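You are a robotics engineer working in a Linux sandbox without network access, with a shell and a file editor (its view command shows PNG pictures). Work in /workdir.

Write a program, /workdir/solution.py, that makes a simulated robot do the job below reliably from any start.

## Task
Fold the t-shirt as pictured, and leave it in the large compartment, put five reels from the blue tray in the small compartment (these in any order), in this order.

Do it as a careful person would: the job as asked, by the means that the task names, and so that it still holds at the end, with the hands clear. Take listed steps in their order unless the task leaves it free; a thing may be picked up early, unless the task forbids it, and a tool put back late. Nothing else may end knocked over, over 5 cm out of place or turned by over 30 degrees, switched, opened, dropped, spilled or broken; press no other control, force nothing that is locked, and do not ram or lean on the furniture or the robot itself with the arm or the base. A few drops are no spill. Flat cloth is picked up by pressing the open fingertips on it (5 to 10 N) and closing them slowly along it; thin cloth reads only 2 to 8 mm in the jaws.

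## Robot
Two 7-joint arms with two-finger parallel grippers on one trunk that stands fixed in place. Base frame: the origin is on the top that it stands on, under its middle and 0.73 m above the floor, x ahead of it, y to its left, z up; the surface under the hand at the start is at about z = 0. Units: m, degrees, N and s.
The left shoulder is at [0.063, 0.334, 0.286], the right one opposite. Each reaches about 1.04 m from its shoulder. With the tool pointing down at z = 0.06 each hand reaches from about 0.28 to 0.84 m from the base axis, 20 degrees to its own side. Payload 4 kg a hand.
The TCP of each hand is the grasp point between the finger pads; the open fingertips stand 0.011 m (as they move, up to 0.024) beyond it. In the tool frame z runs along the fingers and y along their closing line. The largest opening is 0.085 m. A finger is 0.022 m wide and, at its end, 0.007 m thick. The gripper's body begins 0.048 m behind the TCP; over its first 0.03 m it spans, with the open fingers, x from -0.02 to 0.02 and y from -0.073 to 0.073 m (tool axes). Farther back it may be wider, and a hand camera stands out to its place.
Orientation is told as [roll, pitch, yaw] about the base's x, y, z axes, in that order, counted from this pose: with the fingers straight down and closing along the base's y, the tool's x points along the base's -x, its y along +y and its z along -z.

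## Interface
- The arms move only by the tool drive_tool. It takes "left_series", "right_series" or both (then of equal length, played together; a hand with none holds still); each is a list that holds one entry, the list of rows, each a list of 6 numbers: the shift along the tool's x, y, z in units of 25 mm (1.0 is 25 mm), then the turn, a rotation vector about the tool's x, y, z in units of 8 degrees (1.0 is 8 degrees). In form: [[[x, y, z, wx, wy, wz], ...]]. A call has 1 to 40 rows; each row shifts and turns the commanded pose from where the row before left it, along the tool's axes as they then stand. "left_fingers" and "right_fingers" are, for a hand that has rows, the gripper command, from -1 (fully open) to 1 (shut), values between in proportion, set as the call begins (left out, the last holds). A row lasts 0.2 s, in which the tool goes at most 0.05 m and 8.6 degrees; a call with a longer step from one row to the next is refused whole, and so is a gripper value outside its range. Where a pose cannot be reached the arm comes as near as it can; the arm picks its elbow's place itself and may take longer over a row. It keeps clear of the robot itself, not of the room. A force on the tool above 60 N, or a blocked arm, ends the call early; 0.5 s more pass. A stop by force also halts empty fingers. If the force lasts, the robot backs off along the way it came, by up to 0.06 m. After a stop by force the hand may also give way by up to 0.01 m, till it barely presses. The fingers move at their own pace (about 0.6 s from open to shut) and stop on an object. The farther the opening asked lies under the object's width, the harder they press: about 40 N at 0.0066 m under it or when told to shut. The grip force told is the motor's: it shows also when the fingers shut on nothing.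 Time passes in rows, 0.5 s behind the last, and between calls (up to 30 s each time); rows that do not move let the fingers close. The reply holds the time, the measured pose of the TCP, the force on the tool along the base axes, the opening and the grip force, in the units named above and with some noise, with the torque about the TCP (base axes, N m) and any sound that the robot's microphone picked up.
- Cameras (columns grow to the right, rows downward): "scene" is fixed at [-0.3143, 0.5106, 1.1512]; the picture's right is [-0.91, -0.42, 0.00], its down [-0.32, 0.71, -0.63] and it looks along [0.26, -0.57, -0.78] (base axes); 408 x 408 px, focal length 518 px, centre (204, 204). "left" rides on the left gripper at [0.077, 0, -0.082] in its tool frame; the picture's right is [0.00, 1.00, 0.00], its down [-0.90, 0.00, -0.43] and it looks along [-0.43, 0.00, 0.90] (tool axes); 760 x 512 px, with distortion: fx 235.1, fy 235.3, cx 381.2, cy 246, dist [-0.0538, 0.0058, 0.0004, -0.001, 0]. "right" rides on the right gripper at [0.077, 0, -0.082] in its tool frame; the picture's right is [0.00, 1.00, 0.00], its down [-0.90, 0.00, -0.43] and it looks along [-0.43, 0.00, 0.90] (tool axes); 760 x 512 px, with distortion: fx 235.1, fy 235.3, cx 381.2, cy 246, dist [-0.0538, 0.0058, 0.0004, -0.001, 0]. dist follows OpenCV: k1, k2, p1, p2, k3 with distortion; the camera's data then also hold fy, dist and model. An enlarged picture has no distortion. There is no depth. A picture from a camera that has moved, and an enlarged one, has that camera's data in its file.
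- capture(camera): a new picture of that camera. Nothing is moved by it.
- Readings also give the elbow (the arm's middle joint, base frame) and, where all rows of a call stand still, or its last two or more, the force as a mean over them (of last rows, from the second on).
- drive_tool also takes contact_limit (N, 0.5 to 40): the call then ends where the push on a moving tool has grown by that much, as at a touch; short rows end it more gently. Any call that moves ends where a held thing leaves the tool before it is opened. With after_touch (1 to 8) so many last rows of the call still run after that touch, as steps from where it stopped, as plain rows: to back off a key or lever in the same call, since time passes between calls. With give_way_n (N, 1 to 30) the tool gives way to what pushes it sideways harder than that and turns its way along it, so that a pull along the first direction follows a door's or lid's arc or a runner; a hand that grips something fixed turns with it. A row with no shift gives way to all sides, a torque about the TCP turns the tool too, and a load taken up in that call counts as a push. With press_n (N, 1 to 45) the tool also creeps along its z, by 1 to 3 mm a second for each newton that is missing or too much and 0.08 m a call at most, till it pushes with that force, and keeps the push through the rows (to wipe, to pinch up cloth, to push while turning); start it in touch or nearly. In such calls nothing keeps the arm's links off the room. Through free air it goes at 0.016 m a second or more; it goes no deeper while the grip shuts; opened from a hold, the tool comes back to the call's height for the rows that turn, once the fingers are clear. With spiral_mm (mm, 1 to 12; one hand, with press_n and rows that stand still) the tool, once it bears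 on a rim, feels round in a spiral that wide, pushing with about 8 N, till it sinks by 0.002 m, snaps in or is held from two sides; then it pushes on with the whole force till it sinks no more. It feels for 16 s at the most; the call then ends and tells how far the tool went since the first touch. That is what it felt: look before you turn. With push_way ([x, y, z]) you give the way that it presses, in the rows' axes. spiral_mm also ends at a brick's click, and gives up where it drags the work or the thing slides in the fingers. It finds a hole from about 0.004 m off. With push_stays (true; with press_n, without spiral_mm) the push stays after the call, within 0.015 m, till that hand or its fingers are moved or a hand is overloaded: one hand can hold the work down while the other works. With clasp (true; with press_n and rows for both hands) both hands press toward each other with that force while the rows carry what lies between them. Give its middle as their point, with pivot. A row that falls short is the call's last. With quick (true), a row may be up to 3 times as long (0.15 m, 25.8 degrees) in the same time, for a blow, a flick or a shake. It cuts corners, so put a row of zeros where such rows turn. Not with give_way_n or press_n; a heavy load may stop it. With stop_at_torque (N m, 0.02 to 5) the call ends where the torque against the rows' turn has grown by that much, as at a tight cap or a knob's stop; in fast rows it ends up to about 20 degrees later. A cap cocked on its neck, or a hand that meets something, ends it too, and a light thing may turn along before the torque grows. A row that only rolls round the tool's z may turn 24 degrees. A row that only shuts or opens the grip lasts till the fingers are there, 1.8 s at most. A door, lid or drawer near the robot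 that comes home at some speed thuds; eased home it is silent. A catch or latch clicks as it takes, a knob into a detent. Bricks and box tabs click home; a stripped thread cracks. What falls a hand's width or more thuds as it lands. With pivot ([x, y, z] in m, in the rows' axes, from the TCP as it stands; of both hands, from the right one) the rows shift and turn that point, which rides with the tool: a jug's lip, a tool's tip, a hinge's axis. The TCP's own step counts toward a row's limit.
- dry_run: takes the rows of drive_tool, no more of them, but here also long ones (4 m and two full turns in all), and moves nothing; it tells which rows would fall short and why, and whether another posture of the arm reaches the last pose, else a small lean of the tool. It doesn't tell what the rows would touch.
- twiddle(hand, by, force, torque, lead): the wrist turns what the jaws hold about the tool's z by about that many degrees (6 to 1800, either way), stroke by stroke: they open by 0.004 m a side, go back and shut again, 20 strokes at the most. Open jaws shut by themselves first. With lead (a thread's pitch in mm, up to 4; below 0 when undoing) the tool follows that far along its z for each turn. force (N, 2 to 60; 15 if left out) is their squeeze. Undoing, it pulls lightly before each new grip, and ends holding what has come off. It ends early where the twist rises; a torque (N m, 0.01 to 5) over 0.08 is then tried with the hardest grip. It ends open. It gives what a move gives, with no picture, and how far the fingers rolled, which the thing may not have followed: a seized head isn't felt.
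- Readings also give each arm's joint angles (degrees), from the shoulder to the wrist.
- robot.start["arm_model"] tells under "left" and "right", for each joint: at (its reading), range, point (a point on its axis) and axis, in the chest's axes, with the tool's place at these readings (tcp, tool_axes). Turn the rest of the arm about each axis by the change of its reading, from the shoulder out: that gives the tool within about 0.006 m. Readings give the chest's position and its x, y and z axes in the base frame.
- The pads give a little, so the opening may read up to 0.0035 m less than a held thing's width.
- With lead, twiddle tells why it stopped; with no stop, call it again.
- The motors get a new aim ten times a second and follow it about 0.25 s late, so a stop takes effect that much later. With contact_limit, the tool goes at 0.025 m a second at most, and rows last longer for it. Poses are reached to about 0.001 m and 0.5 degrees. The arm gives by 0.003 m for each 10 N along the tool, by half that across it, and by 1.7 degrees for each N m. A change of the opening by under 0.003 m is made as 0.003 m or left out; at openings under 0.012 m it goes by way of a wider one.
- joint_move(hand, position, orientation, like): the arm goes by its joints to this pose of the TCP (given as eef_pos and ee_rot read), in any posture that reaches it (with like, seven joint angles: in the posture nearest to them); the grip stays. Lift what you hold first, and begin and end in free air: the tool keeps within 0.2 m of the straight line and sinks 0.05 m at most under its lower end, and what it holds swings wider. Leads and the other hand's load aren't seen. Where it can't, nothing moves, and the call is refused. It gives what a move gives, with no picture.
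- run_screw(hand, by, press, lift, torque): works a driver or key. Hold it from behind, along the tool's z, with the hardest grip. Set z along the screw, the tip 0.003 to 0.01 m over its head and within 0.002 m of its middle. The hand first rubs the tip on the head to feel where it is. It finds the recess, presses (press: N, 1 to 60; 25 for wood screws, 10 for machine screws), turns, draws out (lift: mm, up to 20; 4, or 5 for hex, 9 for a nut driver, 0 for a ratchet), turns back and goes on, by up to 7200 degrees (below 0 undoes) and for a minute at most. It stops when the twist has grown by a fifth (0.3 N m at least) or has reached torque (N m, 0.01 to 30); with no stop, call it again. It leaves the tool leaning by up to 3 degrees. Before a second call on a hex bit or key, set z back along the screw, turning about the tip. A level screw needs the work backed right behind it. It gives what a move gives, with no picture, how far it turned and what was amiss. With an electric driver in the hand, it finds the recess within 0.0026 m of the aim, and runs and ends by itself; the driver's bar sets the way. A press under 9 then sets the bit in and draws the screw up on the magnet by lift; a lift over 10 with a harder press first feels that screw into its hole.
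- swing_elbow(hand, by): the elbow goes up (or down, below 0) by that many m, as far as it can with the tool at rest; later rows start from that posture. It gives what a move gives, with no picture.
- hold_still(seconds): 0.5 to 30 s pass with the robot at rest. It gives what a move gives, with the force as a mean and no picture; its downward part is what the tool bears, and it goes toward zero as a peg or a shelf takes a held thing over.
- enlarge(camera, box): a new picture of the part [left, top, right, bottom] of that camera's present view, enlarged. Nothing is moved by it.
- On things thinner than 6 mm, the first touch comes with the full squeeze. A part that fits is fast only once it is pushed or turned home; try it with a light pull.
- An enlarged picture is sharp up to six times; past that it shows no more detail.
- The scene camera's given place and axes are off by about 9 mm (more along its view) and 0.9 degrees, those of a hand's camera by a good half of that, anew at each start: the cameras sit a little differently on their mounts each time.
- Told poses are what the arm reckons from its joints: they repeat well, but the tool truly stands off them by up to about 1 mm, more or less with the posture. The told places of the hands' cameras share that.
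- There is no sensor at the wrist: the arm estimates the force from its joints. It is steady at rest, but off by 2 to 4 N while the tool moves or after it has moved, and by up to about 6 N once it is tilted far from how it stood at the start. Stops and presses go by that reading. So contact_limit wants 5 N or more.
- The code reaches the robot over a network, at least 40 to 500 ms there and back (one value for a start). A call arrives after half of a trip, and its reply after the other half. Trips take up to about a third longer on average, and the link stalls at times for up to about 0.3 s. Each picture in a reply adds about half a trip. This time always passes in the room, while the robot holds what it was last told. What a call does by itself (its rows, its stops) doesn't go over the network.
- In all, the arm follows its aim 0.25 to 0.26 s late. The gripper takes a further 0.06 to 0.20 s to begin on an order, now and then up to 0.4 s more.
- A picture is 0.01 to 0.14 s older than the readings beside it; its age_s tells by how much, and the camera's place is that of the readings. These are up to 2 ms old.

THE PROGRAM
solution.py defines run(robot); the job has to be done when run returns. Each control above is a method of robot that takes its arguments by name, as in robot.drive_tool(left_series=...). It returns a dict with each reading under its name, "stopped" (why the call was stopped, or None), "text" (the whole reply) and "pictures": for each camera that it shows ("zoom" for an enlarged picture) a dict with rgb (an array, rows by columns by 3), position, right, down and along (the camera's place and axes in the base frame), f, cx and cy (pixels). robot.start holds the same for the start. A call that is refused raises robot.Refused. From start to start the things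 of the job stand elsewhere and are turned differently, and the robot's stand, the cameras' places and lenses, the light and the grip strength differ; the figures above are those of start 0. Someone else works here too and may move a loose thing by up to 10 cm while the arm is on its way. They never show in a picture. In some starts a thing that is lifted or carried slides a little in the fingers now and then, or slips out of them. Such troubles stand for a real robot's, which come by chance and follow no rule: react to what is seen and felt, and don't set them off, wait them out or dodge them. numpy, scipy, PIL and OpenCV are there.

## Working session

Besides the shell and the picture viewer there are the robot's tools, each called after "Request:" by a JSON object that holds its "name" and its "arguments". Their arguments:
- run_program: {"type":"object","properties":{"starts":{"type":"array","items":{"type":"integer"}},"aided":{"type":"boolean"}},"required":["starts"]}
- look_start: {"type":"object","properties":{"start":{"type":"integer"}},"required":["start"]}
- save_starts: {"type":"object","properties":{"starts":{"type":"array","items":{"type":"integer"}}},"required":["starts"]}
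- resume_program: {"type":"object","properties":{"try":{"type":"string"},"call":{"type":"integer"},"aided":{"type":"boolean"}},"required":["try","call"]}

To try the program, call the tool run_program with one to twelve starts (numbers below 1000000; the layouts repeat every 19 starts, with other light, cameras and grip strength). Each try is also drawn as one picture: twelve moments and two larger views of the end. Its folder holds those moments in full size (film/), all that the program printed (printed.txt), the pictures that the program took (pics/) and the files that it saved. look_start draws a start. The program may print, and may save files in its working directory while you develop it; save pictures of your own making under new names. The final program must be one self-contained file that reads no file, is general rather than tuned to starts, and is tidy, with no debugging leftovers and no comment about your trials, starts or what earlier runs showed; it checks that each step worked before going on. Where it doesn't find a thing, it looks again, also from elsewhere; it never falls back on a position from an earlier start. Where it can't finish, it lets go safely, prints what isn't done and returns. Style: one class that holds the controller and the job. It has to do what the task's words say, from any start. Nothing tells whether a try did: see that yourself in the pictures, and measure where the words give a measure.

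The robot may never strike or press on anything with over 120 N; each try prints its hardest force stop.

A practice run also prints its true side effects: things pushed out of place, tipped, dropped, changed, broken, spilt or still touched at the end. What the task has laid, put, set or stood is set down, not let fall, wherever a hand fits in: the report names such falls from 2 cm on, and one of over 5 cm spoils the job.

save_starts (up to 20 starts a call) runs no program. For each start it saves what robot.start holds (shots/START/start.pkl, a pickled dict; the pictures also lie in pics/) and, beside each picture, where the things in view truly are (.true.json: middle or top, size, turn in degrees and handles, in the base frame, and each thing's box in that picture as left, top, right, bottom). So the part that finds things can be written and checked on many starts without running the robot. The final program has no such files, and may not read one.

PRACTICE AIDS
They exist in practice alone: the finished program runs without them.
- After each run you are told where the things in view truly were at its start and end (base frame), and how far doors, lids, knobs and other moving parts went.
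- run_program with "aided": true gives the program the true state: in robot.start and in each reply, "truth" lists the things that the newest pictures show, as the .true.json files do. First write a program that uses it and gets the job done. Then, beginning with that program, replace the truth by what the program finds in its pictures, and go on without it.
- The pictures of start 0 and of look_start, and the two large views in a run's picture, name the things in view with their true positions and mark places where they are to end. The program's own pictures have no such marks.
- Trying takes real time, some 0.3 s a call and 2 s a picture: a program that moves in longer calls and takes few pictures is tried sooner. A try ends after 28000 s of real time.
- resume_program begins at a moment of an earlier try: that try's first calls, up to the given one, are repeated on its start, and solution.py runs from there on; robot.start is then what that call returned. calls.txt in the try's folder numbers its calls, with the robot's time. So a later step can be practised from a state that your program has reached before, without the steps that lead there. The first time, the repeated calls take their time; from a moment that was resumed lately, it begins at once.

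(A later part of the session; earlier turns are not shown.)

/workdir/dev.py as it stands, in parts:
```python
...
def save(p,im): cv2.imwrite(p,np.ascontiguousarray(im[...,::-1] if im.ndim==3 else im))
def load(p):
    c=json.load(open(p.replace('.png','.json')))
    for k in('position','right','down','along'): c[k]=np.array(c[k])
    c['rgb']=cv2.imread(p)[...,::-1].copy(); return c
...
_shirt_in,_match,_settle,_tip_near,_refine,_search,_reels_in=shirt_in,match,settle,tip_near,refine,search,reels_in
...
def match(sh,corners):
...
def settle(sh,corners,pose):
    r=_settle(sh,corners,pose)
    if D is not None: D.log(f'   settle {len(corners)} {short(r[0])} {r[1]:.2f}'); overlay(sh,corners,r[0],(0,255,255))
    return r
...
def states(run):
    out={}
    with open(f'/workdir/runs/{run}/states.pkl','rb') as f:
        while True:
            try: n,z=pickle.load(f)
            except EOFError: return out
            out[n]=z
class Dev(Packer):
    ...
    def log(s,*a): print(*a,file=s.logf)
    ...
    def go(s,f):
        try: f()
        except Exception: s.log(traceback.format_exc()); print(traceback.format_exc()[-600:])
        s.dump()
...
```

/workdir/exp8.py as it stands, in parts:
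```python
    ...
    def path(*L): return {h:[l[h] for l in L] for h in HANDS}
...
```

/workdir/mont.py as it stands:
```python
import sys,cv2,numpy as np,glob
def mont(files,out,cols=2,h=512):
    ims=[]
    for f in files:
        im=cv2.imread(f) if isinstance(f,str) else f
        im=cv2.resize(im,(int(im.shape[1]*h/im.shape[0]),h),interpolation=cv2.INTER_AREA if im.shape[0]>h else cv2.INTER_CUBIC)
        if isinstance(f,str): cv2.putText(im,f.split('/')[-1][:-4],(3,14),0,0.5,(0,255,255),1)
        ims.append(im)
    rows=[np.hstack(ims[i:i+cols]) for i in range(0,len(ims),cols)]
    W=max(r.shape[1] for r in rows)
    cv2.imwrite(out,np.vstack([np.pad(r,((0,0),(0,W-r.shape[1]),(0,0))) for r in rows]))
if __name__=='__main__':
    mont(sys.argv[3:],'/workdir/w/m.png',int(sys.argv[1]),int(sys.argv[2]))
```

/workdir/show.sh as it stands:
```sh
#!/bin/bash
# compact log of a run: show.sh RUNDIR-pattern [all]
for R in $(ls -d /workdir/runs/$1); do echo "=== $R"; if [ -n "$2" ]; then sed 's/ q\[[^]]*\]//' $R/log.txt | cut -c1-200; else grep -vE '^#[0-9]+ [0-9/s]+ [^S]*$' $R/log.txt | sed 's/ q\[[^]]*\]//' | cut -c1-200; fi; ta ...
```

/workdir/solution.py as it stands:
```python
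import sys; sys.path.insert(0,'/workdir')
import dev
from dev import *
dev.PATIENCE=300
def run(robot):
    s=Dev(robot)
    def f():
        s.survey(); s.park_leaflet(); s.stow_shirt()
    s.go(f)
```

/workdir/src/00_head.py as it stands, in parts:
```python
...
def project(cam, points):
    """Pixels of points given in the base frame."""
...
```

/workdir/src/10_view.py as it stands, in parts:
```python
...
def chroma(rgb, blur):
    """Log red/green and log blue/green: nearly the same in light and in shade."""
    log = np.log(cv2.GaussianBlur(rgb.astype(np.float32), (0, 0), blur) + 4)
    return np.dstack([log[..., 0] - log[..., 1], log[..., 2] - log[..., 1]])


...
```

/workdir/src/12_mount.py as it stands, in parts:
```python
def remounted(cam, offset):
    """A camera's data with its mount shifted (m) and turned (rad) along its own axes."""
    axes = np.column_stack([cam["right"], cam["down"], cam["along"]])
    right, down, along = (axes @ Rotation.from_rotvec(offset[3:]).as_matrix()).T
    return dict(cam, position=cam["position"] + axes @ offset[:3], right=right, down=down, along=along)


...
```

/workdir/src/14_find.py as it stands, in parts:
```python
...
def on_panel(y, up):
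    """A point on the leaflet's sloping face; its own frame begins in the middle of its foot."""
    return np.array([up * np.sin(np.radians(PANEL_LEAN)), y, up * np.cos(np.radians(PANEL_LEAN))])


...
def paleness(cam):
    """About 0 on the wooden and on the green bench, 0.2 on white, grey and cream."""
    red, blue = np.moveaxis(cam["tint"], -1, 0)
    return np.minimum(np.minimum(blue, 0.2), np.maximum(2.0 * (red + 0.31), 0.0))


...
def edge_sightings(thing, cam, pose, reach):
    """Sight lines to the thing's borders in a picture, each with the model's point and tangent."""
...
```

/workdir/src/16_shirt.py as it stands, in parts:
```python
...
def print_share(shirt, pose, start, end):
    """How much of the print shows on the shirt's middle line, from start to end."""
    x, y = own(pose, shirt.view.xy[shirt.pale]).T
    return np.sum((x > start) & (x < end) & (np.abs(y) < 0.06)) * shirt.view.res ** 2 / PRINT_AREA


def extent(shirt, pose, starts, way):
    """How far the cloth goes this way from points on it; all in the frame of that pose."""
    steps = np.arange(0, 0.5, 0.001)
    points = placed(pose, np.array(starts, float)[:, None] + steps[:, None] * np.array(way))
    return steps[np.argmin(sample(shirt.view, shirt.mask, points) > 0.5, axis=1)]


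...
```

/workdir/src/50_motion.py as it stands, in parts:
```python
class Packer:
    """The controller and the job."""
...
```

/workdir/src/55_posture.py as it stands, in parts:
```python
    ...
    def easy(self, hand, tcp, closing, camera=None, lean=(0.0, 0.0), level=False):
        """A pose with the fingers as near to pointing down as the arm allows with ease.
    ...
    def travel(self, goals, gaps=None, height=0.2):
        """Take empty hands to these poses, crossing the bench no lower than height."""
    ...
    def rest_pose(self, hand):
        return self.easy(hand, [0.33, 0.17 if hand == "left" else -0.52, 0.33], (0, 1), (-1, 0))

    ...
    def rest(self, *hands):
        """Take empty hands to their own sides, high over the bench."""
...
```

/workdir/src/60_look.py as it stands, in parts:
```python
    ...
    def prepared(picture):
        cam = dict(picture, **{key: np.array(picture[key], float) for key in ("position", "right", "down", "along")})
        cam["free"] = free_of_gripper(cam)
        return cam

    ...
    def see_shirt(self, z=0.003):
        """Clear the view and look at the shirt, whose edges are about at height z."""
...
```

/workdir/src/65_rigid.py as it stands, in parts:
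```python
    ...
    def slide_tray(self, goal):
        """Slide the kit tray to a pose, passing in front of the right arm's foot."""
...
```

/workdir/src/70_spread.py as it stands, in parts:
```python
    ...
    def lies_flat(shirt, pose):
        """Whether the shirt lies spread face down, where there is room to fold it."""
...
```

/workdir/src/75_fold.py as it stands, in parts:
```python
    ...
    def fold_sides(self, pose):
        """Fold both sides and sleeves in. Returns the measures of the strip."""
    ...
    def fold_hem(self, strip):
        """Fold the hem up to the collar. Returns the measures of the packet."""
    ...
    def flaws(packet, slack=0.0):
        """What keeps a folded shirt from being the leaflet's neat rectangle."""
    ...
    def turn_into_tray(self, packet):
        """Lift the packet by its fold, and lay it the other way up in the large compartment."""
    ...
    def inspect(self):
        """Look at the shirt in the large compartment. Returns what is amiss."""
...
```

```bash
cd /workdir && R=runs/020_start0; python3 mont.py 4 330 $R/s0{52,62,72,79,89,99}.jpg $R/s1{09,15,22,28}.jpg $R/film/$(ls $R/film | tail -1) runs/020_start3/pics/$(ls runs/020_start3/pics | grep -v json | grep right | sed -n 8p); sed -n '/stow_shirt/,/Traceback/p' $R/log.txt | grep -v "^   S top" | grep "^#" | cut -c1-130 | awk '{print $1,$2,$3,$4,$6,$7,$8}' | sed -n '1,75p'
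```

```text
#44 80s/169 l [376,-149,389] F[0,1,0] g85.3 q[55,44,4,24,-7,113,124]
#45 80s enlarge left   
#46 83s/181 l [265,-212,55] F[1,-1,1] g40.0 q[92,58,48,76,-44,64,51]
#47 85s/212 l [266,-213,27] F[0,0,4] g40.0 q[92,60,46,77,-46,61,51]
#48 90s/330 l [265,-213,28] F[-2,0,7] g4.1 q[92,60,46,77,-45,61,51]
#49 94s/369 l [460,-208,555] F[1,-2,0] g3.6 q[81,30,63,43,-37,77,43]
#50 97s/422 l [501,331,45] F[1,0,1] g3.6 q[27,44,42,108,-43,44,130]
#51 103s/491 r [374,-150,391] F[-2,0,1] g85.3 q[5,11,-28,79,2,94,147]
#52 103s enlarge right   
#53 106s/542 r [458,-35,54] F[-1,-2,1] g36.4 q[54,44,28,96,-27,46,76]
#54 108s/568 r [456,-33,26] F[0,-1,4] g36.4 q[53,47,26,97,-29,42,77]
#55 110s/608 r [455,-32,27] F[0,0,6] g5.2 q[53,47,26,97,-29,42,77]
#56 111s/635 l [501,331,45] F[1,0,1] g39.6 q[28,45,43,108,-43,44,129]
#57 112s/665 l [501,331,105] F[0,-1,1] g39.6 q[32,39,49,105,-37,52,124]
#58 114s/697 l [330,170,331] F[1,-2,1] g39.6 q[64,0,34,102,0,77,149]
#59 117s/756 r [464,35,560] F[-2,2,0] g4.8 q[62,22,39,38,-14,98,53]
#60 121s/823 r [499,-512,47] F[-2,1,1] g4.8 q[-2,44,31,101,-31,43,139]
#61 123s/847 l [375,-150,389] F[0,-1,0] g84.8 q[60,45,28,24,-25,115,130]
#62 123s enlarge left   
#63 127s/877 l [482,-70,55] F[0,-2,-1] g36.4 q[65,57,45,76,-42,63,74]
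#64 129s/889 l [483,-68,26] F[0,-1,1] g36.4 q[64,59,43,76,-42,60,75]
#65 130s/900 l [482,-69,26] F[0,-1,3] g3.2 q[64,59,43,76,-42,60,75]
#66 136s/1020 l [561,66,40] F[2,-2,0] g3.2 q[48,55,40,80,-38,57,90]
#66 136s/1020 r [559,-387,40] F[-2,0,2] g4.8 q[11,47,30,95,-31,46,122]
#67 137s/1035 l [561,66,40] F[2,-2,1] g40.0 q[48,55,40,80,-38,57,90]
#67 137s/1035 r [559,-387,40] F[-2,0,2] g40.0 q[11,47,30,95,-31,46,122]
#68 139s/1051 l [561,66,100] F[0,0,1] g40.0 q[49,50,41,78,-34,64,87]
#68 139s/1051 r [558,-387,100] F[0,1,1] g40.0 q[13,41,33,92,-27,53,119]
#69 143s/1061 l [330,169,331] F[0,-2,0] g40.0 q[60,0,30,102,0,77,149]
#69 143s/1061 r [331,-520,331] F[-2,1,1] g40.0 q[21,50,123,100,-42,107,-81]
#70 150s/1071 rJ [331,-520,331] F[-1,1,-1] g40.0 q[-36,3,-1,98,0,78,-144]
#71 152s/1074 l [377,-150,390] F[0,0,1] g85.3 q[59,44,21,24,-20,114,128]
#72 152s enlarge left   
#73 155s/1080 l [561,61,54] F[-1,0,1] g40.0 q[48,54,39,79,-36,59,87]
#74 158s/1106 l [562,59,25] F[1,-1,3] g40.0 q[47,56,37,79,-37,56,88]
#75 159s/1124 l [561,60,27] F[1,0,4] g4.1 q[47,56,37,80,-37,55,88]
#76 162s/1166 l [462,-210,557] F[0,0,1] g4.1 q[75,29,49,40,-28,76,39]
#77 167s/1213 l [503,330,44] F[0,-2,1] g4.1 q[23,42,35,108,-37,40,123]
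#78 172s/1278 r [376,-150,390] F[-4,-1,2] g85.3 q[-7,14,-46,79,7,94,142]
#79 172s enlarge right   
#80 175s/1304 r [430,-136,55] F[-1,0,0] g36.4 q[35,35,10,111,-11,33,72]
#81 177s/1320 r [429,-134,25] F[0,0,1] g36.4 q[34,39,9,112,-12,29,73]
#82 178s/1334 r [430,-134,26] F[-1,0,4] g3.6 q[34,39,9,112,-12,29,73]
#83 185s/1415 l [558,71,40] F[-1,-3,1] g4.1 q[44,53,31,81,-30,54,85]
#83 185s/1415 r [560,-390,40] F[0,2,0] g3.6 q[6,46,22,94,-22,44,115]
#84 186s/1427 l [559,71,40] F[-1,-3,2] g40.0 q[44,53,31,81,-30,54,85]
#84 186s/1427 r [560,-390,40] F[0,2,0] g40.5 q[6,46,22,94,-22,44,115]
#85 187s/1438 l [559,71,100] F[1,0,2] g40.0 q[44,48,32,78,-27,61,82]
#85 187s/1438 r [560,-390,100] F[-1,2,-1] g40.5 q[8,40,25,91,-20,52,113]
#86 192s/1445 l [330,170,330] F[1,0,2] g39.6 q[48,0,18,102,0,77,149]
#86 192s/1445 r [329,-520,330] F[-1,0,0] g40.5 q[26,44,118,101,-38,100,-88]
#87 198s/1456 rJ [329,-519,330] F[0,0,1] g40.5 q[-38,2,-3,99,0,77,-145]
#88 200s/1460 l [375,-150,388] F[1,0,2] g85.3 q[57,44,11,24,-13,114,126]
#89 200s enlarge left   
#90 204s/1469 l [330,169,330] F[1,0,2] g85.3 q[49,0,19,101,0,77,150]
#91 210s/1477 l [568,77,56] F[1,1,1] g36.4 q[43,52,32,79,-30,56,84]
#91 210s/1477 r [282,-268,54] F[-1,0,1] g36.4 q[3,33,-38,139,57,37,-1]
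#92 212s/1498 l [566,77,25] F[-1,0,1] g36.8 q[43,55,31,80,-32,53,86]
#92 212s/1498 r [278,-268,27] F[-2,0,2] g36.8 q[7,37,-32,141,66,33,-10]
#93 213s/1516 l [566,76,26] F[0,-1,4] g4.1 q[42,54,31,80,-31,53,86]
#93 213s/1516 r [279,-267,28] F[-1,1,6] g3.2 q[6,37,-33,140,65,33,-9]
#94 219s/1617 l [560,71,38] F[2,1,0] g3.6 q[42,52,27,81,-27,52,82]
#94 219s/1617 r [560,-388,39] F[-1,1,2] g3.2 q[-39,63,-61,92,61,63,50]
#95 220s/1637 l [560,70,38] F[2,0,0] g39.6 q[42,52,27,81,-27,52,82]
#95 220s/1637 r [560,-389,39] F[0,1,2] g40.0 q[-39,63,-61,92,61,63,50]
#96 221s/1647 l [560,71,98] F[0,-1,2] g39.6 q[42,47,28,78,-24,59,80]
#96 221s/1647 r [560,-389,100] F[-2,1,2] g40.0 q[-40,58,-66,90,56,69,53]
#97 226s/1656 l [330,170,332] F[0,0,2] g39.6 q[44,0,14,101,0,77,150]
#97 226s/1656 r [331,-522,330] F[0,0,-2] g40.0 q[-25,3,10,99,0,77,-143]
#98 228s/1659 l [376,-150,388] F[1,0,0] g85.3 q[56,44,9,24,-11,114,125]
#99 228s enlarge left   
#100 233s/1672 l [290,-6,55] F[1,0,2] g32.1 q[72,36,23,113,-24,35,61]
#100 233s/1672 r [277,-287,54] F[0,-1,1] g32.1 q[15,30,-19,139,46,32,7]
#101 235s/1686 l [289,-8,26] F[1,1,3] g32.1 q[70,39,21,114,-28,30,65]
#101 235s/1686 r [278,-287,27] F[-3,1,6] g32.1 q[20,35,-14,140,55,27,-1]
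```

View /workdir/w/m.png

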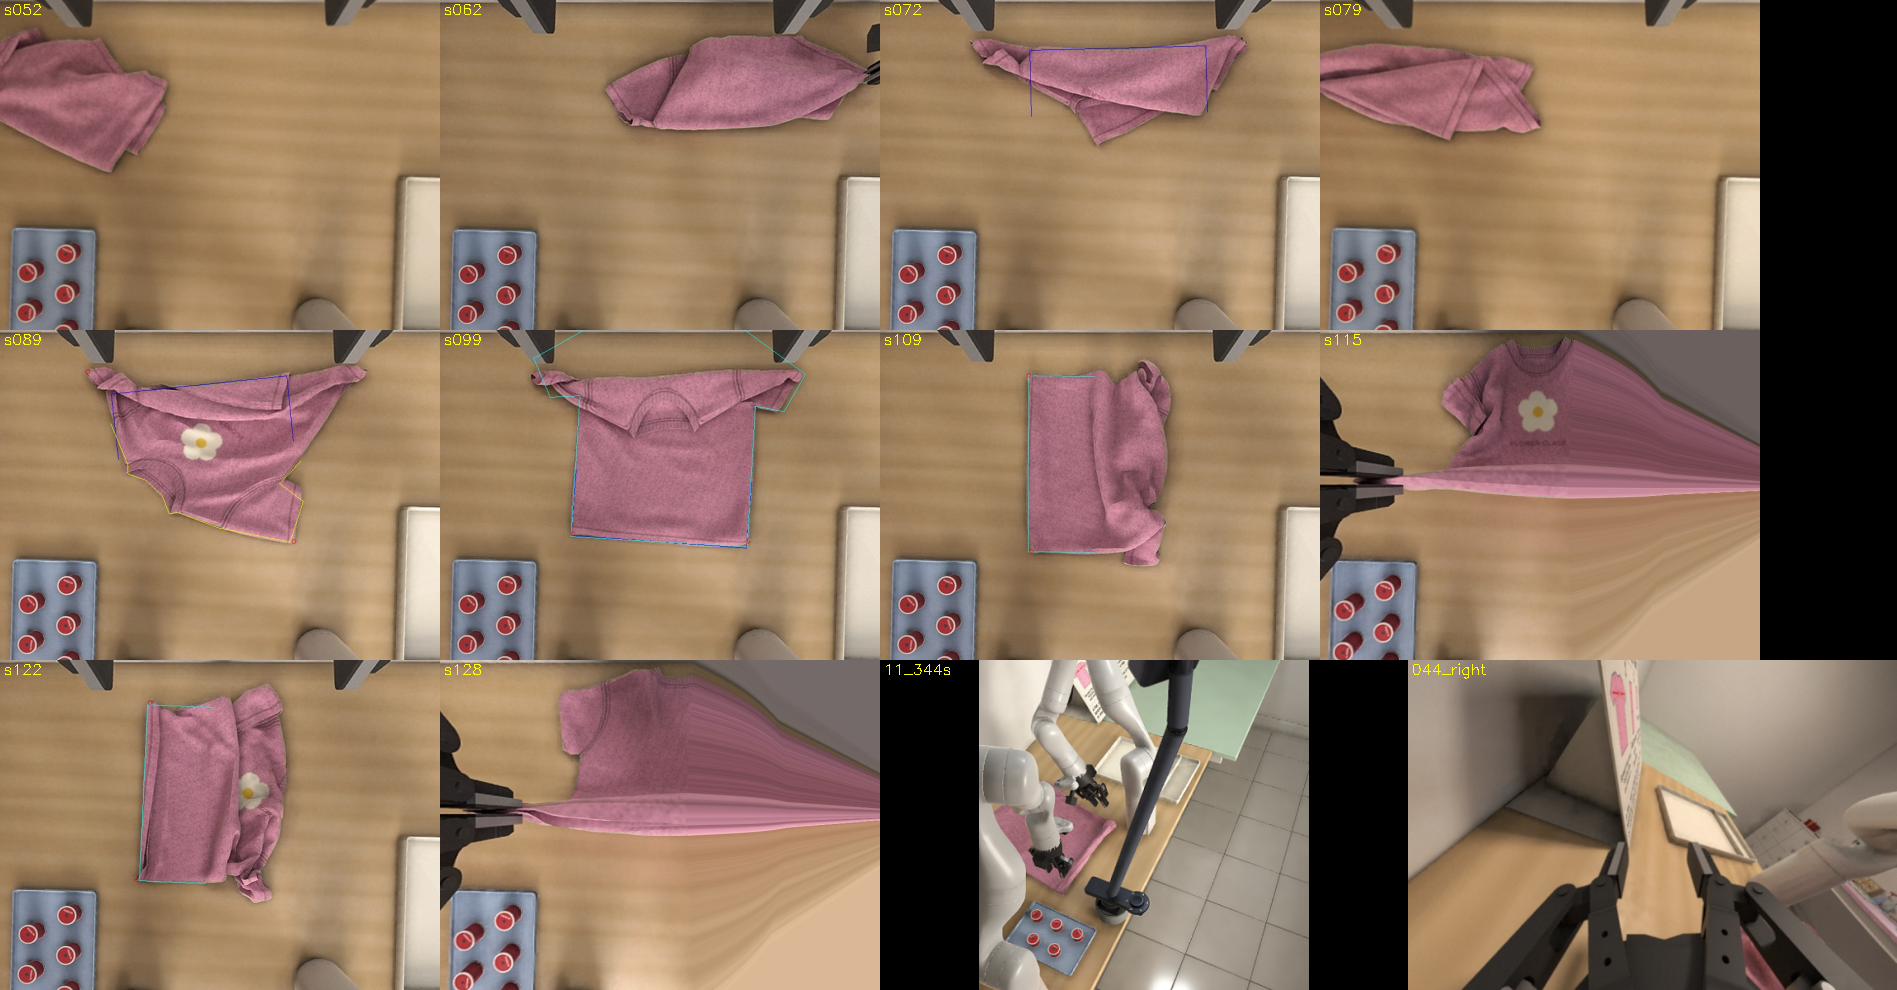

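```bash
cd /workdir && cat >> dev.py <<'E'
def pic_of(run,n):
    """the corrected picture that call n of a run took"""
    calls=[l.split() for l in open(f'/workdir/runs/{run}/calls.txt')]
    P=sorted(f for f in glob.glob(f'/workdir/runs/{run}/pics/*.png') if not os.path.basename(f).startswith('000_'))
    shots=[int(c[0]) for c in calls if c[-1] in('capture','enlarge')]
    f=P[len(P)-1-shots[::-1].index(n)] if len(P)<len(shots) else P[shots.index(n)]
    hand=[l.split()[3] for l in open(f'/workdir/runs/{run}/log.txt') if l.startswith(f'#{n} ')][0]
    S=states(run); z=S[max(S)]; cam=Packer.prepared(load(f)); cam['file']=f
    return dict(remounted(cam,z['mounts'][hand]),wood=z['wood'][hand],tint=chroma(cam['rgb'],0.7)-z['wood'][hand])
E
ls runs/020_start3/pics | grep png | tr '\n' ' '; cat > t_a.py <<'E'
from dev import *
import dev
ims=[]
for run,n,pose in(('020_start3',34,(0.448,-0.538,0)),('020_start3',30,(0.448,-0.538,0)),('020_start16',34,(0.449,-0.538,0)),('019_start0',41,(0.448,-0.97,0))):
    try: c=pic_of(run,n)
    except Exception as e: print(e); continue
    pose=np.array(pose); im=c['rgb'].copy()
    S=list(edge_sightings(LEAFLET,c,pose,0.012))
    for e,l,p,t in S: cv2.circle(im,tuple(project(c,e+l).round().astype(int).tolist()),2,(255,0,0) if abs(t[1])>.7 else (0,0,255),-1)
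    print(c['file'],len(S),sum(abs(s[3][1])>.7 for s in S),dev._refine(LEAFLET,[c],pose))
    ims.append(np.hstack([im,np.dstack([np.clip(paleness(c)*1200,0,255).astype(np.uint8)]*3)]))
save('w/m.png',np.vstack(ims[:3]))
E
python3 t_a.py
```

```text
000_left.png 000_right.png 000_scene.png 002_left.png 003_right.png 005_left.png 006_right.png 010_left.png 011_right.png 013_left.png 014_right.png 017_left.png 018_right.png 020_left.png 021_right.png 029_left.png 038_left.png 044_right.png 049_right.png 055_right.png 061_right.png 065_right.png 070_right.png 076_right.png 081_right.png /workdir/runs/020_start3/pics/044_right.png 17 5 None
/workdir/runs/020_start3/pics/038_left.png 43 29 [ 0.44581746 -0.53972794  0.02422684]
/workdir/runs/020_start16/pics/043_right.png 20 5 None
/workdir/runs/019_start0/pics/052_right.png 19 3 None
```

View /workdir/w/m.png

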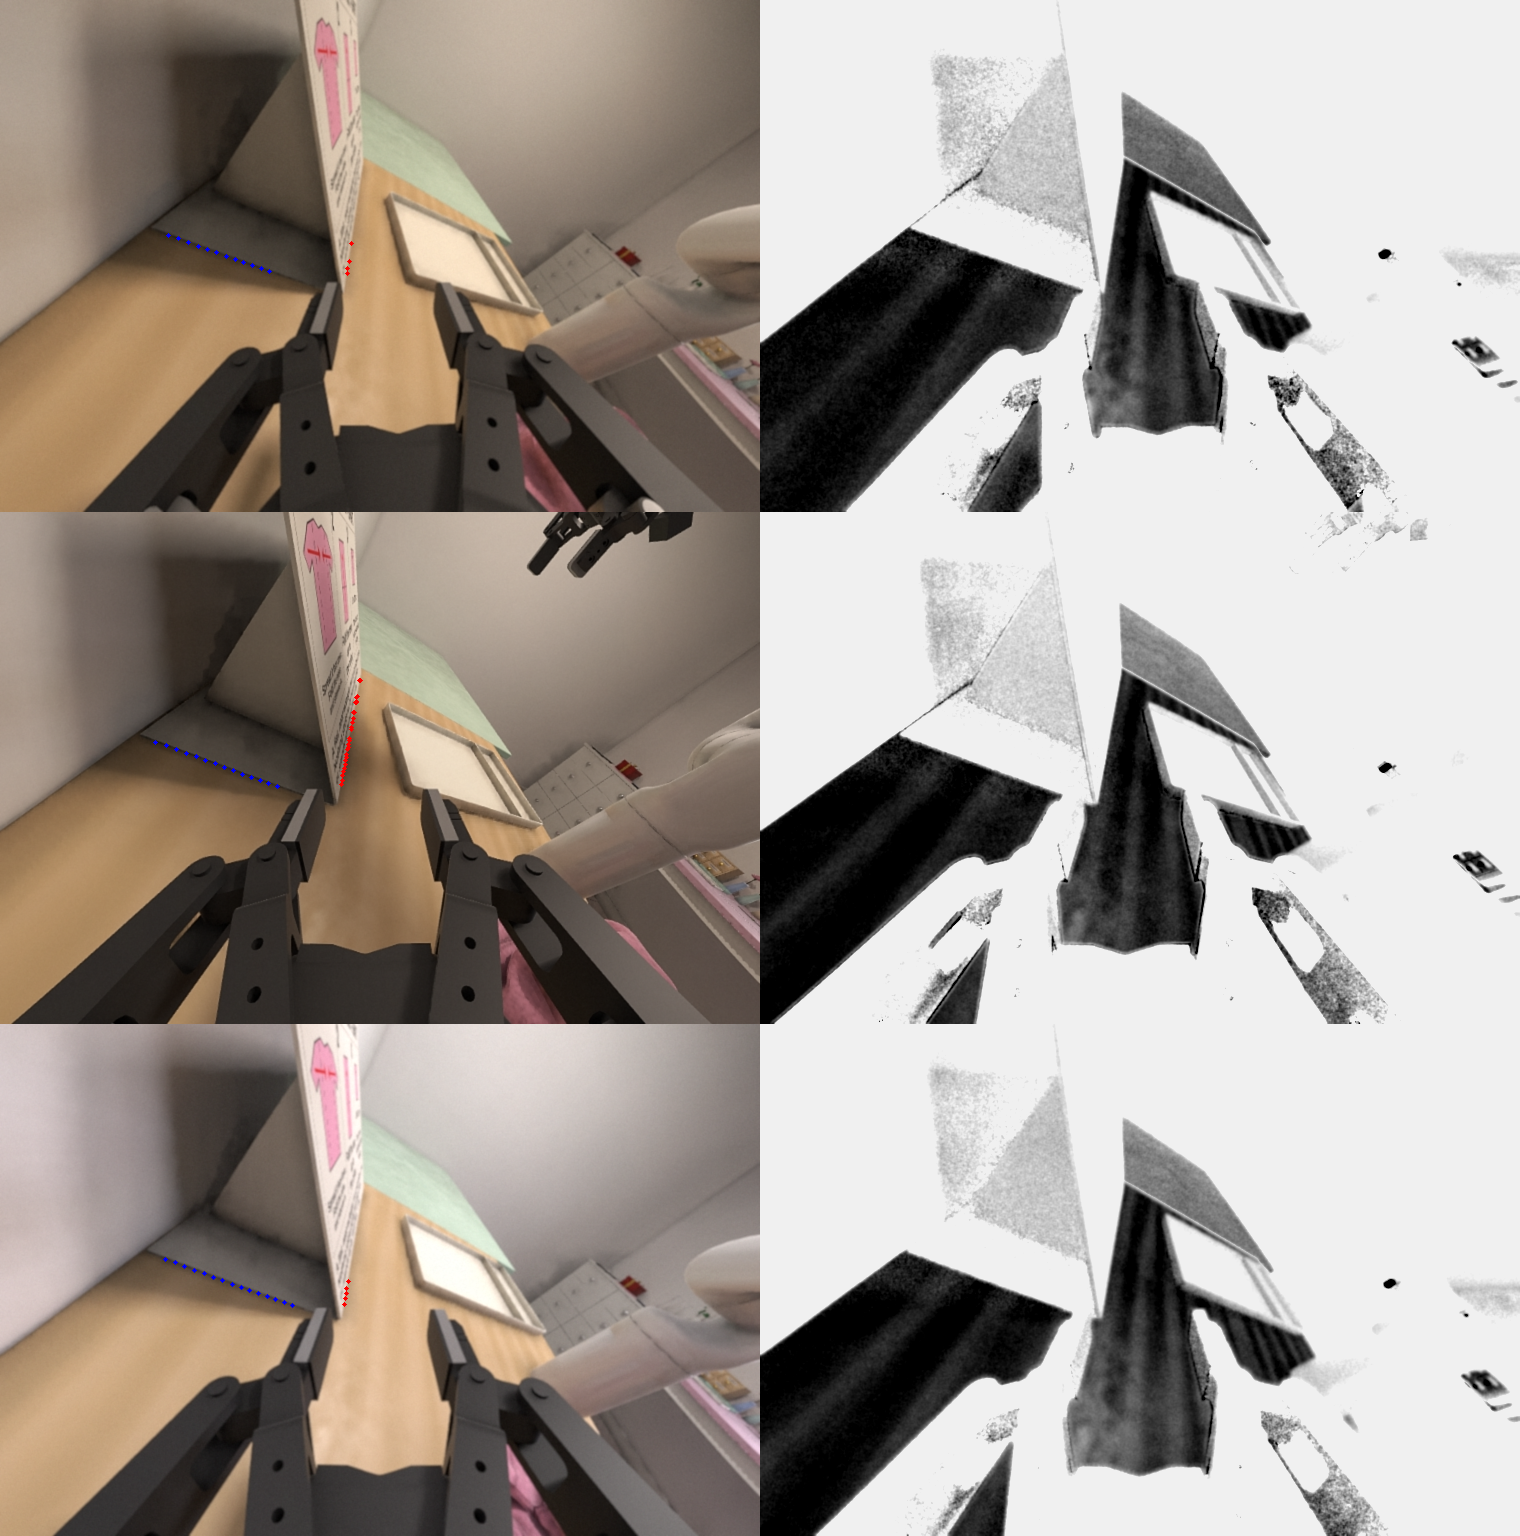

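```bash
cd /workdir && cat >> dev.py <<'E'
def sub(p,a,b):
    p='/workdir/src/'+[f for f in sorted(os.listdir('/workdir/src')) if f.startswith(p)][0]
    s=open(p).read(); assert s.count(a)==1,(p,s.count(a),a); open(p,'w').write(s.replace(a,b))
E
python3 - <<'E'
from dev import sub
sub('14',"edges=[(on_panel(0, 1), *[[","edges=[((1, 0, 0), *[[")
sub('55','''return self.easy(hand, [0.33, 0.17 if hand == "left" else -0.52, 0.33], (0, 1), (-1, 0))''','''return self.easy(hand, [0.33, 0.17 if hand == "left" else -0.52, 0.33], (0, 1), (camera, 0))''')
sub('55',"def rest_pose(self, hand):","def rest_pose(self, hand, camera=1):")
sub('60',"self.travel({hand: self.rest_pose(hand) for hand in HANDS}, dict","self.travel({hand: self.rest_pose(hand, -1) for hand in HANDS}, dict")
sub('50',"worst = max(worst, np.linalg.norm(error))","worst = max(worst, np.linalg.norm(error) + 0.001 * max(abs(joints[2]) - twist, 0))")
sub('50',"        worst = 0.0\n","        worst, twist = 0.0, max(abs(joints[2]), 40)\n")
sub('70','''        shown = print_share(shirt, pose, 0.2, 0.35)
        face_up = shown > 0.45 or (shown < 0.01 and extent(shirt, pose, [(0.1, 0.0)], (1, 0))[0] < 0.26)
''','''        face_up = print_share(shirt, pose, 0.2, 0.35) > 0.7
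''')
E
python3 t_a.py; cat t_find.py | head -30
```

```text
/workdir/runs/020_start3/pics/044_right.png 58 46 [ 0.44612337 -0.53917995 -0.05411706]
/workdir/runs/020_start3/pics/038_left.png 60 46 [ 0.44546253 -0.53958409 -0.04215565]
/workdir/runs/020_start16/pics/043_right.png 61 46 [ 0.45096144 -0.53947083  0.44615862]
/workdir/runs/019_start0/pics/052_right.png 62 46 [ 0.44536745 -0.97179802 -0.1125705 ]
from t_rect import *
def prep(P):
    for h,c in P: c['free']=free_of_gripper(c)
    wood={h:np.median([wood_colour(c) for k,c in P if k==h],axis=0) for h in HANDS}
    for h,c in P: c['wood']=wood[h]; c['tint']=chroma(c['rgb'],0.7)-wood[h]
    return [c for h,c in P]
E=lambda q,T: None if q is None else ((q-T)*[1000,1000,1]).round(1).tolist()
if __name__=='__main__':
  for st in cal:
    C=prep(pics(st)); t0=time.time()
    t=truth0('leaflet',st); a=t['yaw']+90; T=np.r_[np.array(t['centre'][:2])-0.0965*heading(a),a]
    p,sc=search(LEAFLET,C[-2:])
    print(st,'L',round(sc,2),[E(refine(LEAFLET,cs,p),T) for cs in (C[-2:],C[2:4],C[-2:-1],C[-1:])],[(round(s,2),E(q,T)) for c in C[-2:] for q,s in [search(LEAFLET,[c])]])
    t=truth0('kit tray',st)
    if t:
      T=np.r_[t['centre'][:2],t['yaw']+90]; p,sc=search(KIT_TRAY,[C[-1]])
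      print('   T',round(sc,2),[E(refine(KIT_TRAY,cs,p),T) for cs in (C[-1:],C[3:4],C[5:6])],'green',np.nanmedian(lookup(C[-1],C[-1]['tint'][...,0],[[0.4,-0.9,0],[0.5,-0.85,0],[0.45,-1,0]])).round(2),np.nanmedian(lookup(C[-1],C[-1]['tint'][...,1],[[0.4,-0.9,0],[0.5,-0.85,0],[0.45,-1,0]])).round(2),'tray',lookup(C[-1],C[-1]['tint'][...,0],[placed(T,[0.1,0,0])]).round(2),lookup(C[-1],C[-1]['tint'][...,1],[placed(T,[0.1,0,0])]).round(2),'leaf',lookup(C[-1],C[-1]['tint'][...,0],[placed(refine(LEAFLET,C[-2:],search(LEAFLET,C[-2:])[0]),on_panel(-0.195,0.02))]).round(2))
    R=np.array([t['centre'][:2] for t in json.load(open(f'shots/{st}/pics/000_scene.true.json'))['things'] if t['name']=='reel'])
    print('   R',len(R),[[round(np.linalg.norm(R-r,axis=1).min()*1000) for r in reels_in(C[k],(0,0.6,-0.4,0.38))] for k in(2,4,8,12)],f'{time.time()-t0:.1f}s')
```

```bash
cd /workdir && sed -n '44,52p' runs/020_start0/calls.txt | tr '\n' ';'; grep -A1 "^#4[678] " runs/020_start0/log.txt | cut -c1-150; sed -n '/^#101 /,/Traceback/p' runs/020_start0/log.txt | grep "^#" | awk '{print $1,$2,$3,$4,$6,$7,$8}'; cat runs/008_start0/calls.txt | sed -n '41,45p'; sed 's/ q\[[^]]*\]//' runs/008_start0/log.txt | grep -A3 "^#4[0-3] " | cut -c1-260
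```

```text
44 79.8 s drive_tool;45 79.9 s enlarge;46 83.0 s drive_tool;47 84.8 s drive_tool;48 90.4 s drive_tool;49 93.6 s drive_tool;50 97.2 s drive_tool;51 103.1 s drive_tool;52 103.2 s enlarge;#46 83s/181 l [265,-212,55] [0,0,90] F[1,-1,1] g40.0 q[92,58,48,76,-44,64,51] 
#47 85s/212 l [266,-213,27] [0,0,90] F[0,0,4] g40.0 q[92,60,46,77,-46,61,51] 
   S top 109 own [[113,-155,2],[186,-147,1],[243,-250,1],[137,-74,1]] neck [277,-174,5] open 0.2
#48 90s/330 l [265,-213,28] [0,0,90] F[-2,0,7] g4.1 q[92,60,46,77,-45,61,51] 
   S top 108 own [[113,-155,2],[187,-150,1],[266,-250,1],[137,-74,1]] neck [284,-168,5] open 0.21
#101 235s/1686 l [289,-8,26] F[1,1,3] g32.1 q[70,39,21,114,-28,30,65]
#101 235s/1686 r [278,-287,27] F[-3,1,6] g32.1 q[20,35,-14,140,55,27,-1]
#102 241s/1771 l [290,-8,27] F[1,0,5] g2.8 q[70,39,22,114,-28,30,65]
#102 241s/1771 r [278,-287,28] F[-2,1,9] g4.8 q[20,34,-13,140,55,26,-1]
#103 250s/1886 l [547,-39,39] F[0,-1,1] g2.4 q[45,56,18,67,-18,58,154]
#103 250s/1886 r [262,-41,37] F[-1,1,2] g4.3 q[-88,-48,-119,122,-60,48,7]
#104 252s/1896 l [547,-39,38] F[0,0,1] g40.5 q[45,56,18,67,-18,58,154]
#104 252s/1896 r [262,-40,37] F[-2,1,2] g40.5 q[-88,-48,-119,122,-60,48,7]
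#105 253s/1899 l [548,-39,98] F[1,-2,0] g40.5 q[45,52,18,65,-16,65,152]
#105 253s/1899 r [261,-41,98] F[-3,0,1] g40.5 q[-82,-42,-111,119,-50,55,0]
#106 256s/1902 l [330,169,331] F[1,-1,1] g40.5 q[52,0,22,101,0,77,149]
#106 256s/1902 r [329,-520,330] F[0,0,1] g40.5 q[-154,-36,-72,97,-34,94,-97]
#107 262s/1908 rJ [329,-521,330] F[-2,2,1] g40.5 q[-45,3,-10,98,0,78,-146]
#108 264s/1910 l [375,-151,389] F[0,-1,1] g84.8 q[58,45,16,23,-16,115,127]
#109 264s enlarge left   
#110 268s/1916 l [330,169,330] F[0,0,1] g84.8 q[50,0,20,101,0,77,150]
#111 274s/1926 l [263,-34,53] F[1,0,2] g32.3 q[83,38,33,112,-33,38,-28]
#111 274s/1926 r [551,-28,56] F[-1,0,-1] g32.3 q[2,70,-68,74,64,75,109]
#112 276s/1934 l [263,-36,26] F[0,-1,4] g32.3 q[81,42,30,112,-36,34,-26]
#112 276s/1934 r [553,-30,26] F[-1,1,4] g32.3 q[3,72,-66,75,65,73,108]
#113 282s/1978 l [264,-36,26] F[0,-2,6] g4.3 q[81,42,30,112,-36,35,-27]
#113 282s/1978 r [553,-30,26] F[-2,-1,6] g3.2 q[3,72,-66,75,65,73,108]
#114 290s/2037 l [369,-4,203] F[-1,-2,1] g4.1 q[67,26,30,94,-14,62,56]
#114 290s/2037 r [370,-296,202] F[0,1,1] g3.2 q[-48,21,-70,117,24,57,56]
#115 290s capture left   
#116 298s/2097 l [552,-40,40] F[0,-2,2] g4.1 q[43,56,14,66,-14,58,152]
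#116 298s/2097 r [258,-40,42] F[-1,0,1] g3.2 q[-79,-64,-97,122,-71,70,17]
#117 300s/2114 l [550,-40,39] F[1,-2,2] g40.0 q[43,56,14,66,-14,58,152]
#117 300s/2114 r [258,-40,42] F[-1,0,1] g40.0 q[-79,-64,-97,122,-71,70,17]
#118 301s/2138 l [551,-40,99] F[1,0,1] g40.0 q[43,52,14,63,-12,65,151]
#118 301s/2138 r [258,-40,102] F[-2,0,2] g40.0 q[-77,-51,-98,119,-57,66,7]
#119 305s/2153 l [330,170,330] F[0,-2,2] g40.0 q[46,0,16,101,0,77,150]
#119 305s/2153 r [330,-518,330] F[-2,2,1] g40.0 q[-157,-44,-65,97,-40,100,-88]
#120 311s/2162 rJ [330,-518,329] F[-1,0,1] g40.0 q[-52,3,-18,98,1,77,-146]
#121 313s/2165 l [375,-150,390] F[0,0,1] g85.3 q[56,44,8,24,-10,114,125]
#122 313s enlarge left   
#123 316s/2172 l [329,170,330] F[0,-1,2] g85.3 q[42,0,12,101,0,77,150]
#124 323s/2184 l [265,-10,53] F[0,0,1] g31.6 q[77,36,26,115,-27,34,-29]
#124 323s/2184 r [559,-33,53] F[-2,1,2] g32.1 q[2,73,-73,73,68,79,106]
#125 325s/2197 l [266,-9,25] F[0,-1,4] g31.6 q[74,39,22,116,-29,29,-27]
#125 325s/2197 r [558,-31,26] F[-2,-2,3] g32.1 q[2,74,-71,74,70,77,105]
#126 330s/2251 l [266,-10,26] F[-1,-1,5] g3.2 q[74,39,22,116,-29,30,-27]
#126 330s/2251 r [558,-31,27] F[-4,-1,6] g4.1 q[2,74,-71,74,69,77,105]
#127 338s/2346 l [370,-2,202] F[0,-2,0] g2.8 q[62,25,22,94,-10,61,52]
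#127 338s/2346 r [370,-298,201] F[0,0,1] g3.6 q[-47,20,-67,117,22,56,59]
#128 338s capture left   
#129 341s/2375 l [184,-4,43] F[0,-2,2] g2.8 q[80,33,15,123,-19,25,39]
#129 341s/2375 r [194,-294,40] F[-1,2,1] g3.2 q[-14,42,-42,139,39,40,25]
#130 343s/2398 l [184,-4,43] F[-2,-2,2] g40.0 q[80,33,14,123,-19,25,40]
#130 343s/2398 r [194,-294,40] F[-2,2,1] g40.5 q[-14,42,-42,139,39,40,25]
#131 344s/2413 l [184,-3,103] F[0,-2,0] g40.0 q[85,25,21,121,-15,36,36]
#131 344s/2413 r [194,-293,101] F[-1,0,0] g40.5 q[-23,33,-53,136,26,51,35]
41 101.2 s drive_tool
42 101.3 s capture
43 101.5 s enlarge
#40 [99.0 +4.2 re14] l [0.33,0.171,0.329] [0,0,0] F[1.2,-0.3,0.4] g0.04 0 
#40 [99.0 +4.2 re14] r [0.329,-0.522,0.33] [0,0,0] F[0.0,1.7,1.0] g0.0405 0 
#41 [101.2 +2.2 re4] l [0.38,-0.141,0.398] [0,5,0] F[0.4,0.2,0.5] g0.0853 0 
#42   shirt {corners: [[0.166,0.017,0.003],[0.17,-0.297,0.014],[0.517,-0.329,0.008],[0.512,0.068,0.013]],top_z: 0.024,own_corners: [[0.17,-0.297,0.014],[0.166,0.017,0.003],[0.475,0.068,0.004],[0.497,-0.293,0.001]],lies_open: 0.96,neck: [0.586,-0.128,0.002]}
#43   shirt {corners: [[0.166,0.017,0.003],[0.17,-0.297,0.014],[0.517,-0.329,0.008],[0.512,0.068,0.013]],top_z: 0.024,own_corners: [[0.17,-0.297,0.014],[0.166,0.017,0.003],[0.475,0.068,0.004],[0.497,-0.293,0.001]],lies_open: 0.96,neck: [0.586,-0.128,0.002]}
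```

```bash
cd /workdir && cat > exp13.py <<'E'
import sys; sys.path.insert(0,'/workdir')
import dev
from dev import *
def run(robot):
    s=Dev(robot,('020_start0',43))
    def f():
        shirt=s.see_shirt(); pose,share=match(shirt,HEM); s.log('flat',s.lies_flat(shirt,pose)); pose=settle(shirt,WHOLE,pose)[0]
        packet=s.fold_hem(s.fold_sides(pose)); s.log(s.flaws(packet))
        s.turn_into_tray(packet); s.rest(); s.slide_tray(np.array([0.37, MIDDLE - 0.005, 0.0])); s.log(s.inspect())
    s.go(f)
E
sed -i 's/^from dev import \*$/from dev import *\nmatch,settle=dev.match,dev.settle/' exp13.py; cp exp13.py solution.py
```

```text
(no output)
```

Request:
{"name": "resume_program", "arguments": {"try": "008_start0", "call": 43, "aided": true}}

```text
start 0: the program ran to its end; ended at 288 s after 91 calls; force stops 0; side effects: kit tray was pushed out of place; picture: runs/021_start0/film.png
truly, at the start (base frame, m): pink t-shirt middle [0.192, -0.151, 0.032], its own corners (two of the hem, then the upper outer ends) [[0.113, -0.155, 0.001], [0.185, -0.146, 0.001], [0.241, -0.249, 0.001], [0.137, -0.074, 0.001]], the middle of its top edge [0.276, -0.173, 0.005], 21% lying open; reel middle [0.089, 0.185, 0.015], turned 173.0 degrees; small compartment top [0.011, -0.583, 0.004], turned -92.0 degrees; reel middle [0.053, 0.12, 0.015], turned 148.0 degrees; reel middle [0.159, 0.183, 0.015], turned -137.0 degrees; reel middle [0.192, 0.116, 0.015], turned -112.0 degrees; reel middle [0.122, 0.118, 0.015], turned -162.0 degrees; folding leaflet middle [0.509, -0.284, 0.133], turned -86.0 degrees; kit tray middle [0.148, -0.587, 0.011], turned -92.0 degrees
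truly, at the end (base frame, m): large compartment top [0.407, -0.154, 0.004], turned -90.0 degrees; pink t-shirt middle [0.406, -0.155, 0.02], its own corners (two of the hem, then the upper outer ends) [[0.316, -0.193, 0.009], [0.317, -0.105, 0.009], [0.382, -0.193, 0.031], [0.374, -0.124, 0.019]], the middle of its top edge [0.299, -0.157, 0.011], 25% lying open; reel middle [0.089, 0.185, 0.015], turned 173.0 degrees; small compartment top [0.231, -0.154, 0.004], turned -90.0 degrees; reel middle [0.053, 0.12, 0.015], turned 148.0 degrees; reel middle [0.159, 0.183, 0.015], turned -137.0 degrees; reel middle [0.192, 0.116, 0.015], turned -112.0 degrees; reel middle [0.122, 0.118, 0.015], turned -162.0 degrees; kit tray middle [0.368, -0.154, 0.011], turned -90.0 degrees
```

```bash
cd /workdir; R=runs/021_start0; ./show.sh 021_start0 | grep -v "^   S top" | cut -c1-250; grep "S top" $R/log.txt | tail -1; python3 mont.py 3 470 $R/s*.jpg
```

```text
=== /workdir/runs/021_start0
   shirt s047.jpg mid[379,-132] area 0.146 print 0.00
   match 4 [0.163,-0.137,1.050] 1.00
   settle 17 [0.167,-0.136,0.449] 0.86
flat True
   settle 17 [0.167,-0.136,0.449] 0.86
> fold_sides @47 112s [0.167,-0.136,0.449]
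>> fold_side @47 112s [0.167,-0.136,0.449] -1 0.160
>>> pinch @48 116s {left:([0.193,-0.288,0.023],<(3, 3)>),right:([0.493,-0.286,0.024],<(3, 3)>)} 0.028
   shirt s056.jpg mid[413,-101] area 0.091 print 0.00
   tip guess[483,-274] -> [487,-258]
>>> pinch @56 134s {right:([0.481,-0.250,0.024],<(3, 3)>)} 0.028
   shirt s066.jpg mid[376,-91] area 0.108 print 0.00
   settle 3 [0.162,-0.145,1.892] 0.99
>> fold_side @66 156s [0.162,-0.145,1.892] 1 0.083
>>> pinch @67 161s {right:([0.175,0.007,0.024],<(3, 3)>),left:([0.481,0.017,0.024],<(3, 3)>)} 0.028
   shirt s075.jpg mid[392,-112] area 0.070 print 0.00
   tip guess[472,5] -> [481,9]
>>> pinch @75 176s {left:([0.475,0.001,0.024],<(3, 3)>)} 0.028
   shirt s084.jpg mid[368,-126] area 0.073 print 0.00
< fold_sides pose[0.158,-0.131,1.205] w[176,178,178,175,172,171,169,170,169] near[0,-1,0,0,0,1,0,0,-1] far[426,432,425,421,421,424,431,433,424]
> fold_hem @84 194s pose[0.158,-0.131,1.205] w[176,178,178,175,172,171,169,170,169] near[0,-1,0,0,0,1,0,0,-1] far[426,432,425,421,421,424,431,433,424]
>> pinch @85 198s {left:([0.163,-0.055,0.023],<(3, 3)>),right:([0.166,-0.189,0.023],<(3, 3)>)} 0.034
   shirt s090.jpg mid[467,-140] area 0.032 print 0.00
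>> measure_packet @93 213s [0.355,-0.131,1.205]
   shirt s097.jpg mid[469,-128] area 0.035 print 0.00
<< measure_packet pose[0.366,-0.127,-0.160] w[171,172,169,171,170,171,171,170,175] near[4,3,1,0,0,0,0,-1,0] far[213,210,207,203,201,199,209,207,203]
< fold_hem pose[0.366,-0.127,-0.160] w[171,172,169,171,170,171,171,170,175] near[4,3,1,0,0,0,0,-1,0] far[213,210,207,203,201,199,209,207,203]
[]
> turn_into_tray @97 226s pose[0.366,-0.127,-0.160] w[171,172,169,171,170,171,171,170,175] near[4,3,1,0,0,0,0,-1,0] far[213,210,207,203,201,199,209,207,203]
>> slide_tray @98 230s [0.305,-0.344,0.000]
   refine kit tray [0.150,-0.585,-1.986] -> [0.149,-0.588,-1.648] true [0.148,-0.587,-2.000]
   refine kit tray [0.305,-0.344,0.000] -> [0.305,-0.344,-0.013] true [0.304,-0.344,0.000]
>> measure_packet @108 243s [0.366,-0.127,-0.160]
   shirt s111.jpg mid[470,-128] area 0.035 print 0.00
<< measure_packet pose[0.367,-0.128,-0.122] w[172,173,171,171,171,172,172,171,175] near[3,3,1,0,-1,0,0,0,0] far[213,210,207,203,201,199,209,208,204]
> slide_tray @121 272s [0.370,-0.155,0.000]
   refine kit tray [0.305,-0.344,-0.013] -> [0.306,-0.344,0.125] true [0.304,-0.344,0.000]
   refine kit tray [0.370,-0.155,0.000] -> [0.369,-0.154,-0.066] true [0.368,-0.154,0.000]
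> inspect @131 283s 
>> measure_packet @131 283s [0.369,-0.154,-0.066] 0.018
   shirt s134.jpg mid[401,-154] area 0.037 print 1.08
<< measure_packet pose[0.297,-0.155,0.931] w[182,185,182,177,173,169,167,166,170] near[-3,0,0,-1,2,3,1,-4,-7] far[212,212,214,215,215,215,215,213,212]
< inspect ()
[]
   S top 42 own [[316,-193,9],[317,-105,9],[382,-193,31],[374,-124,19]] neck [299,-157,11] open 0.25
```

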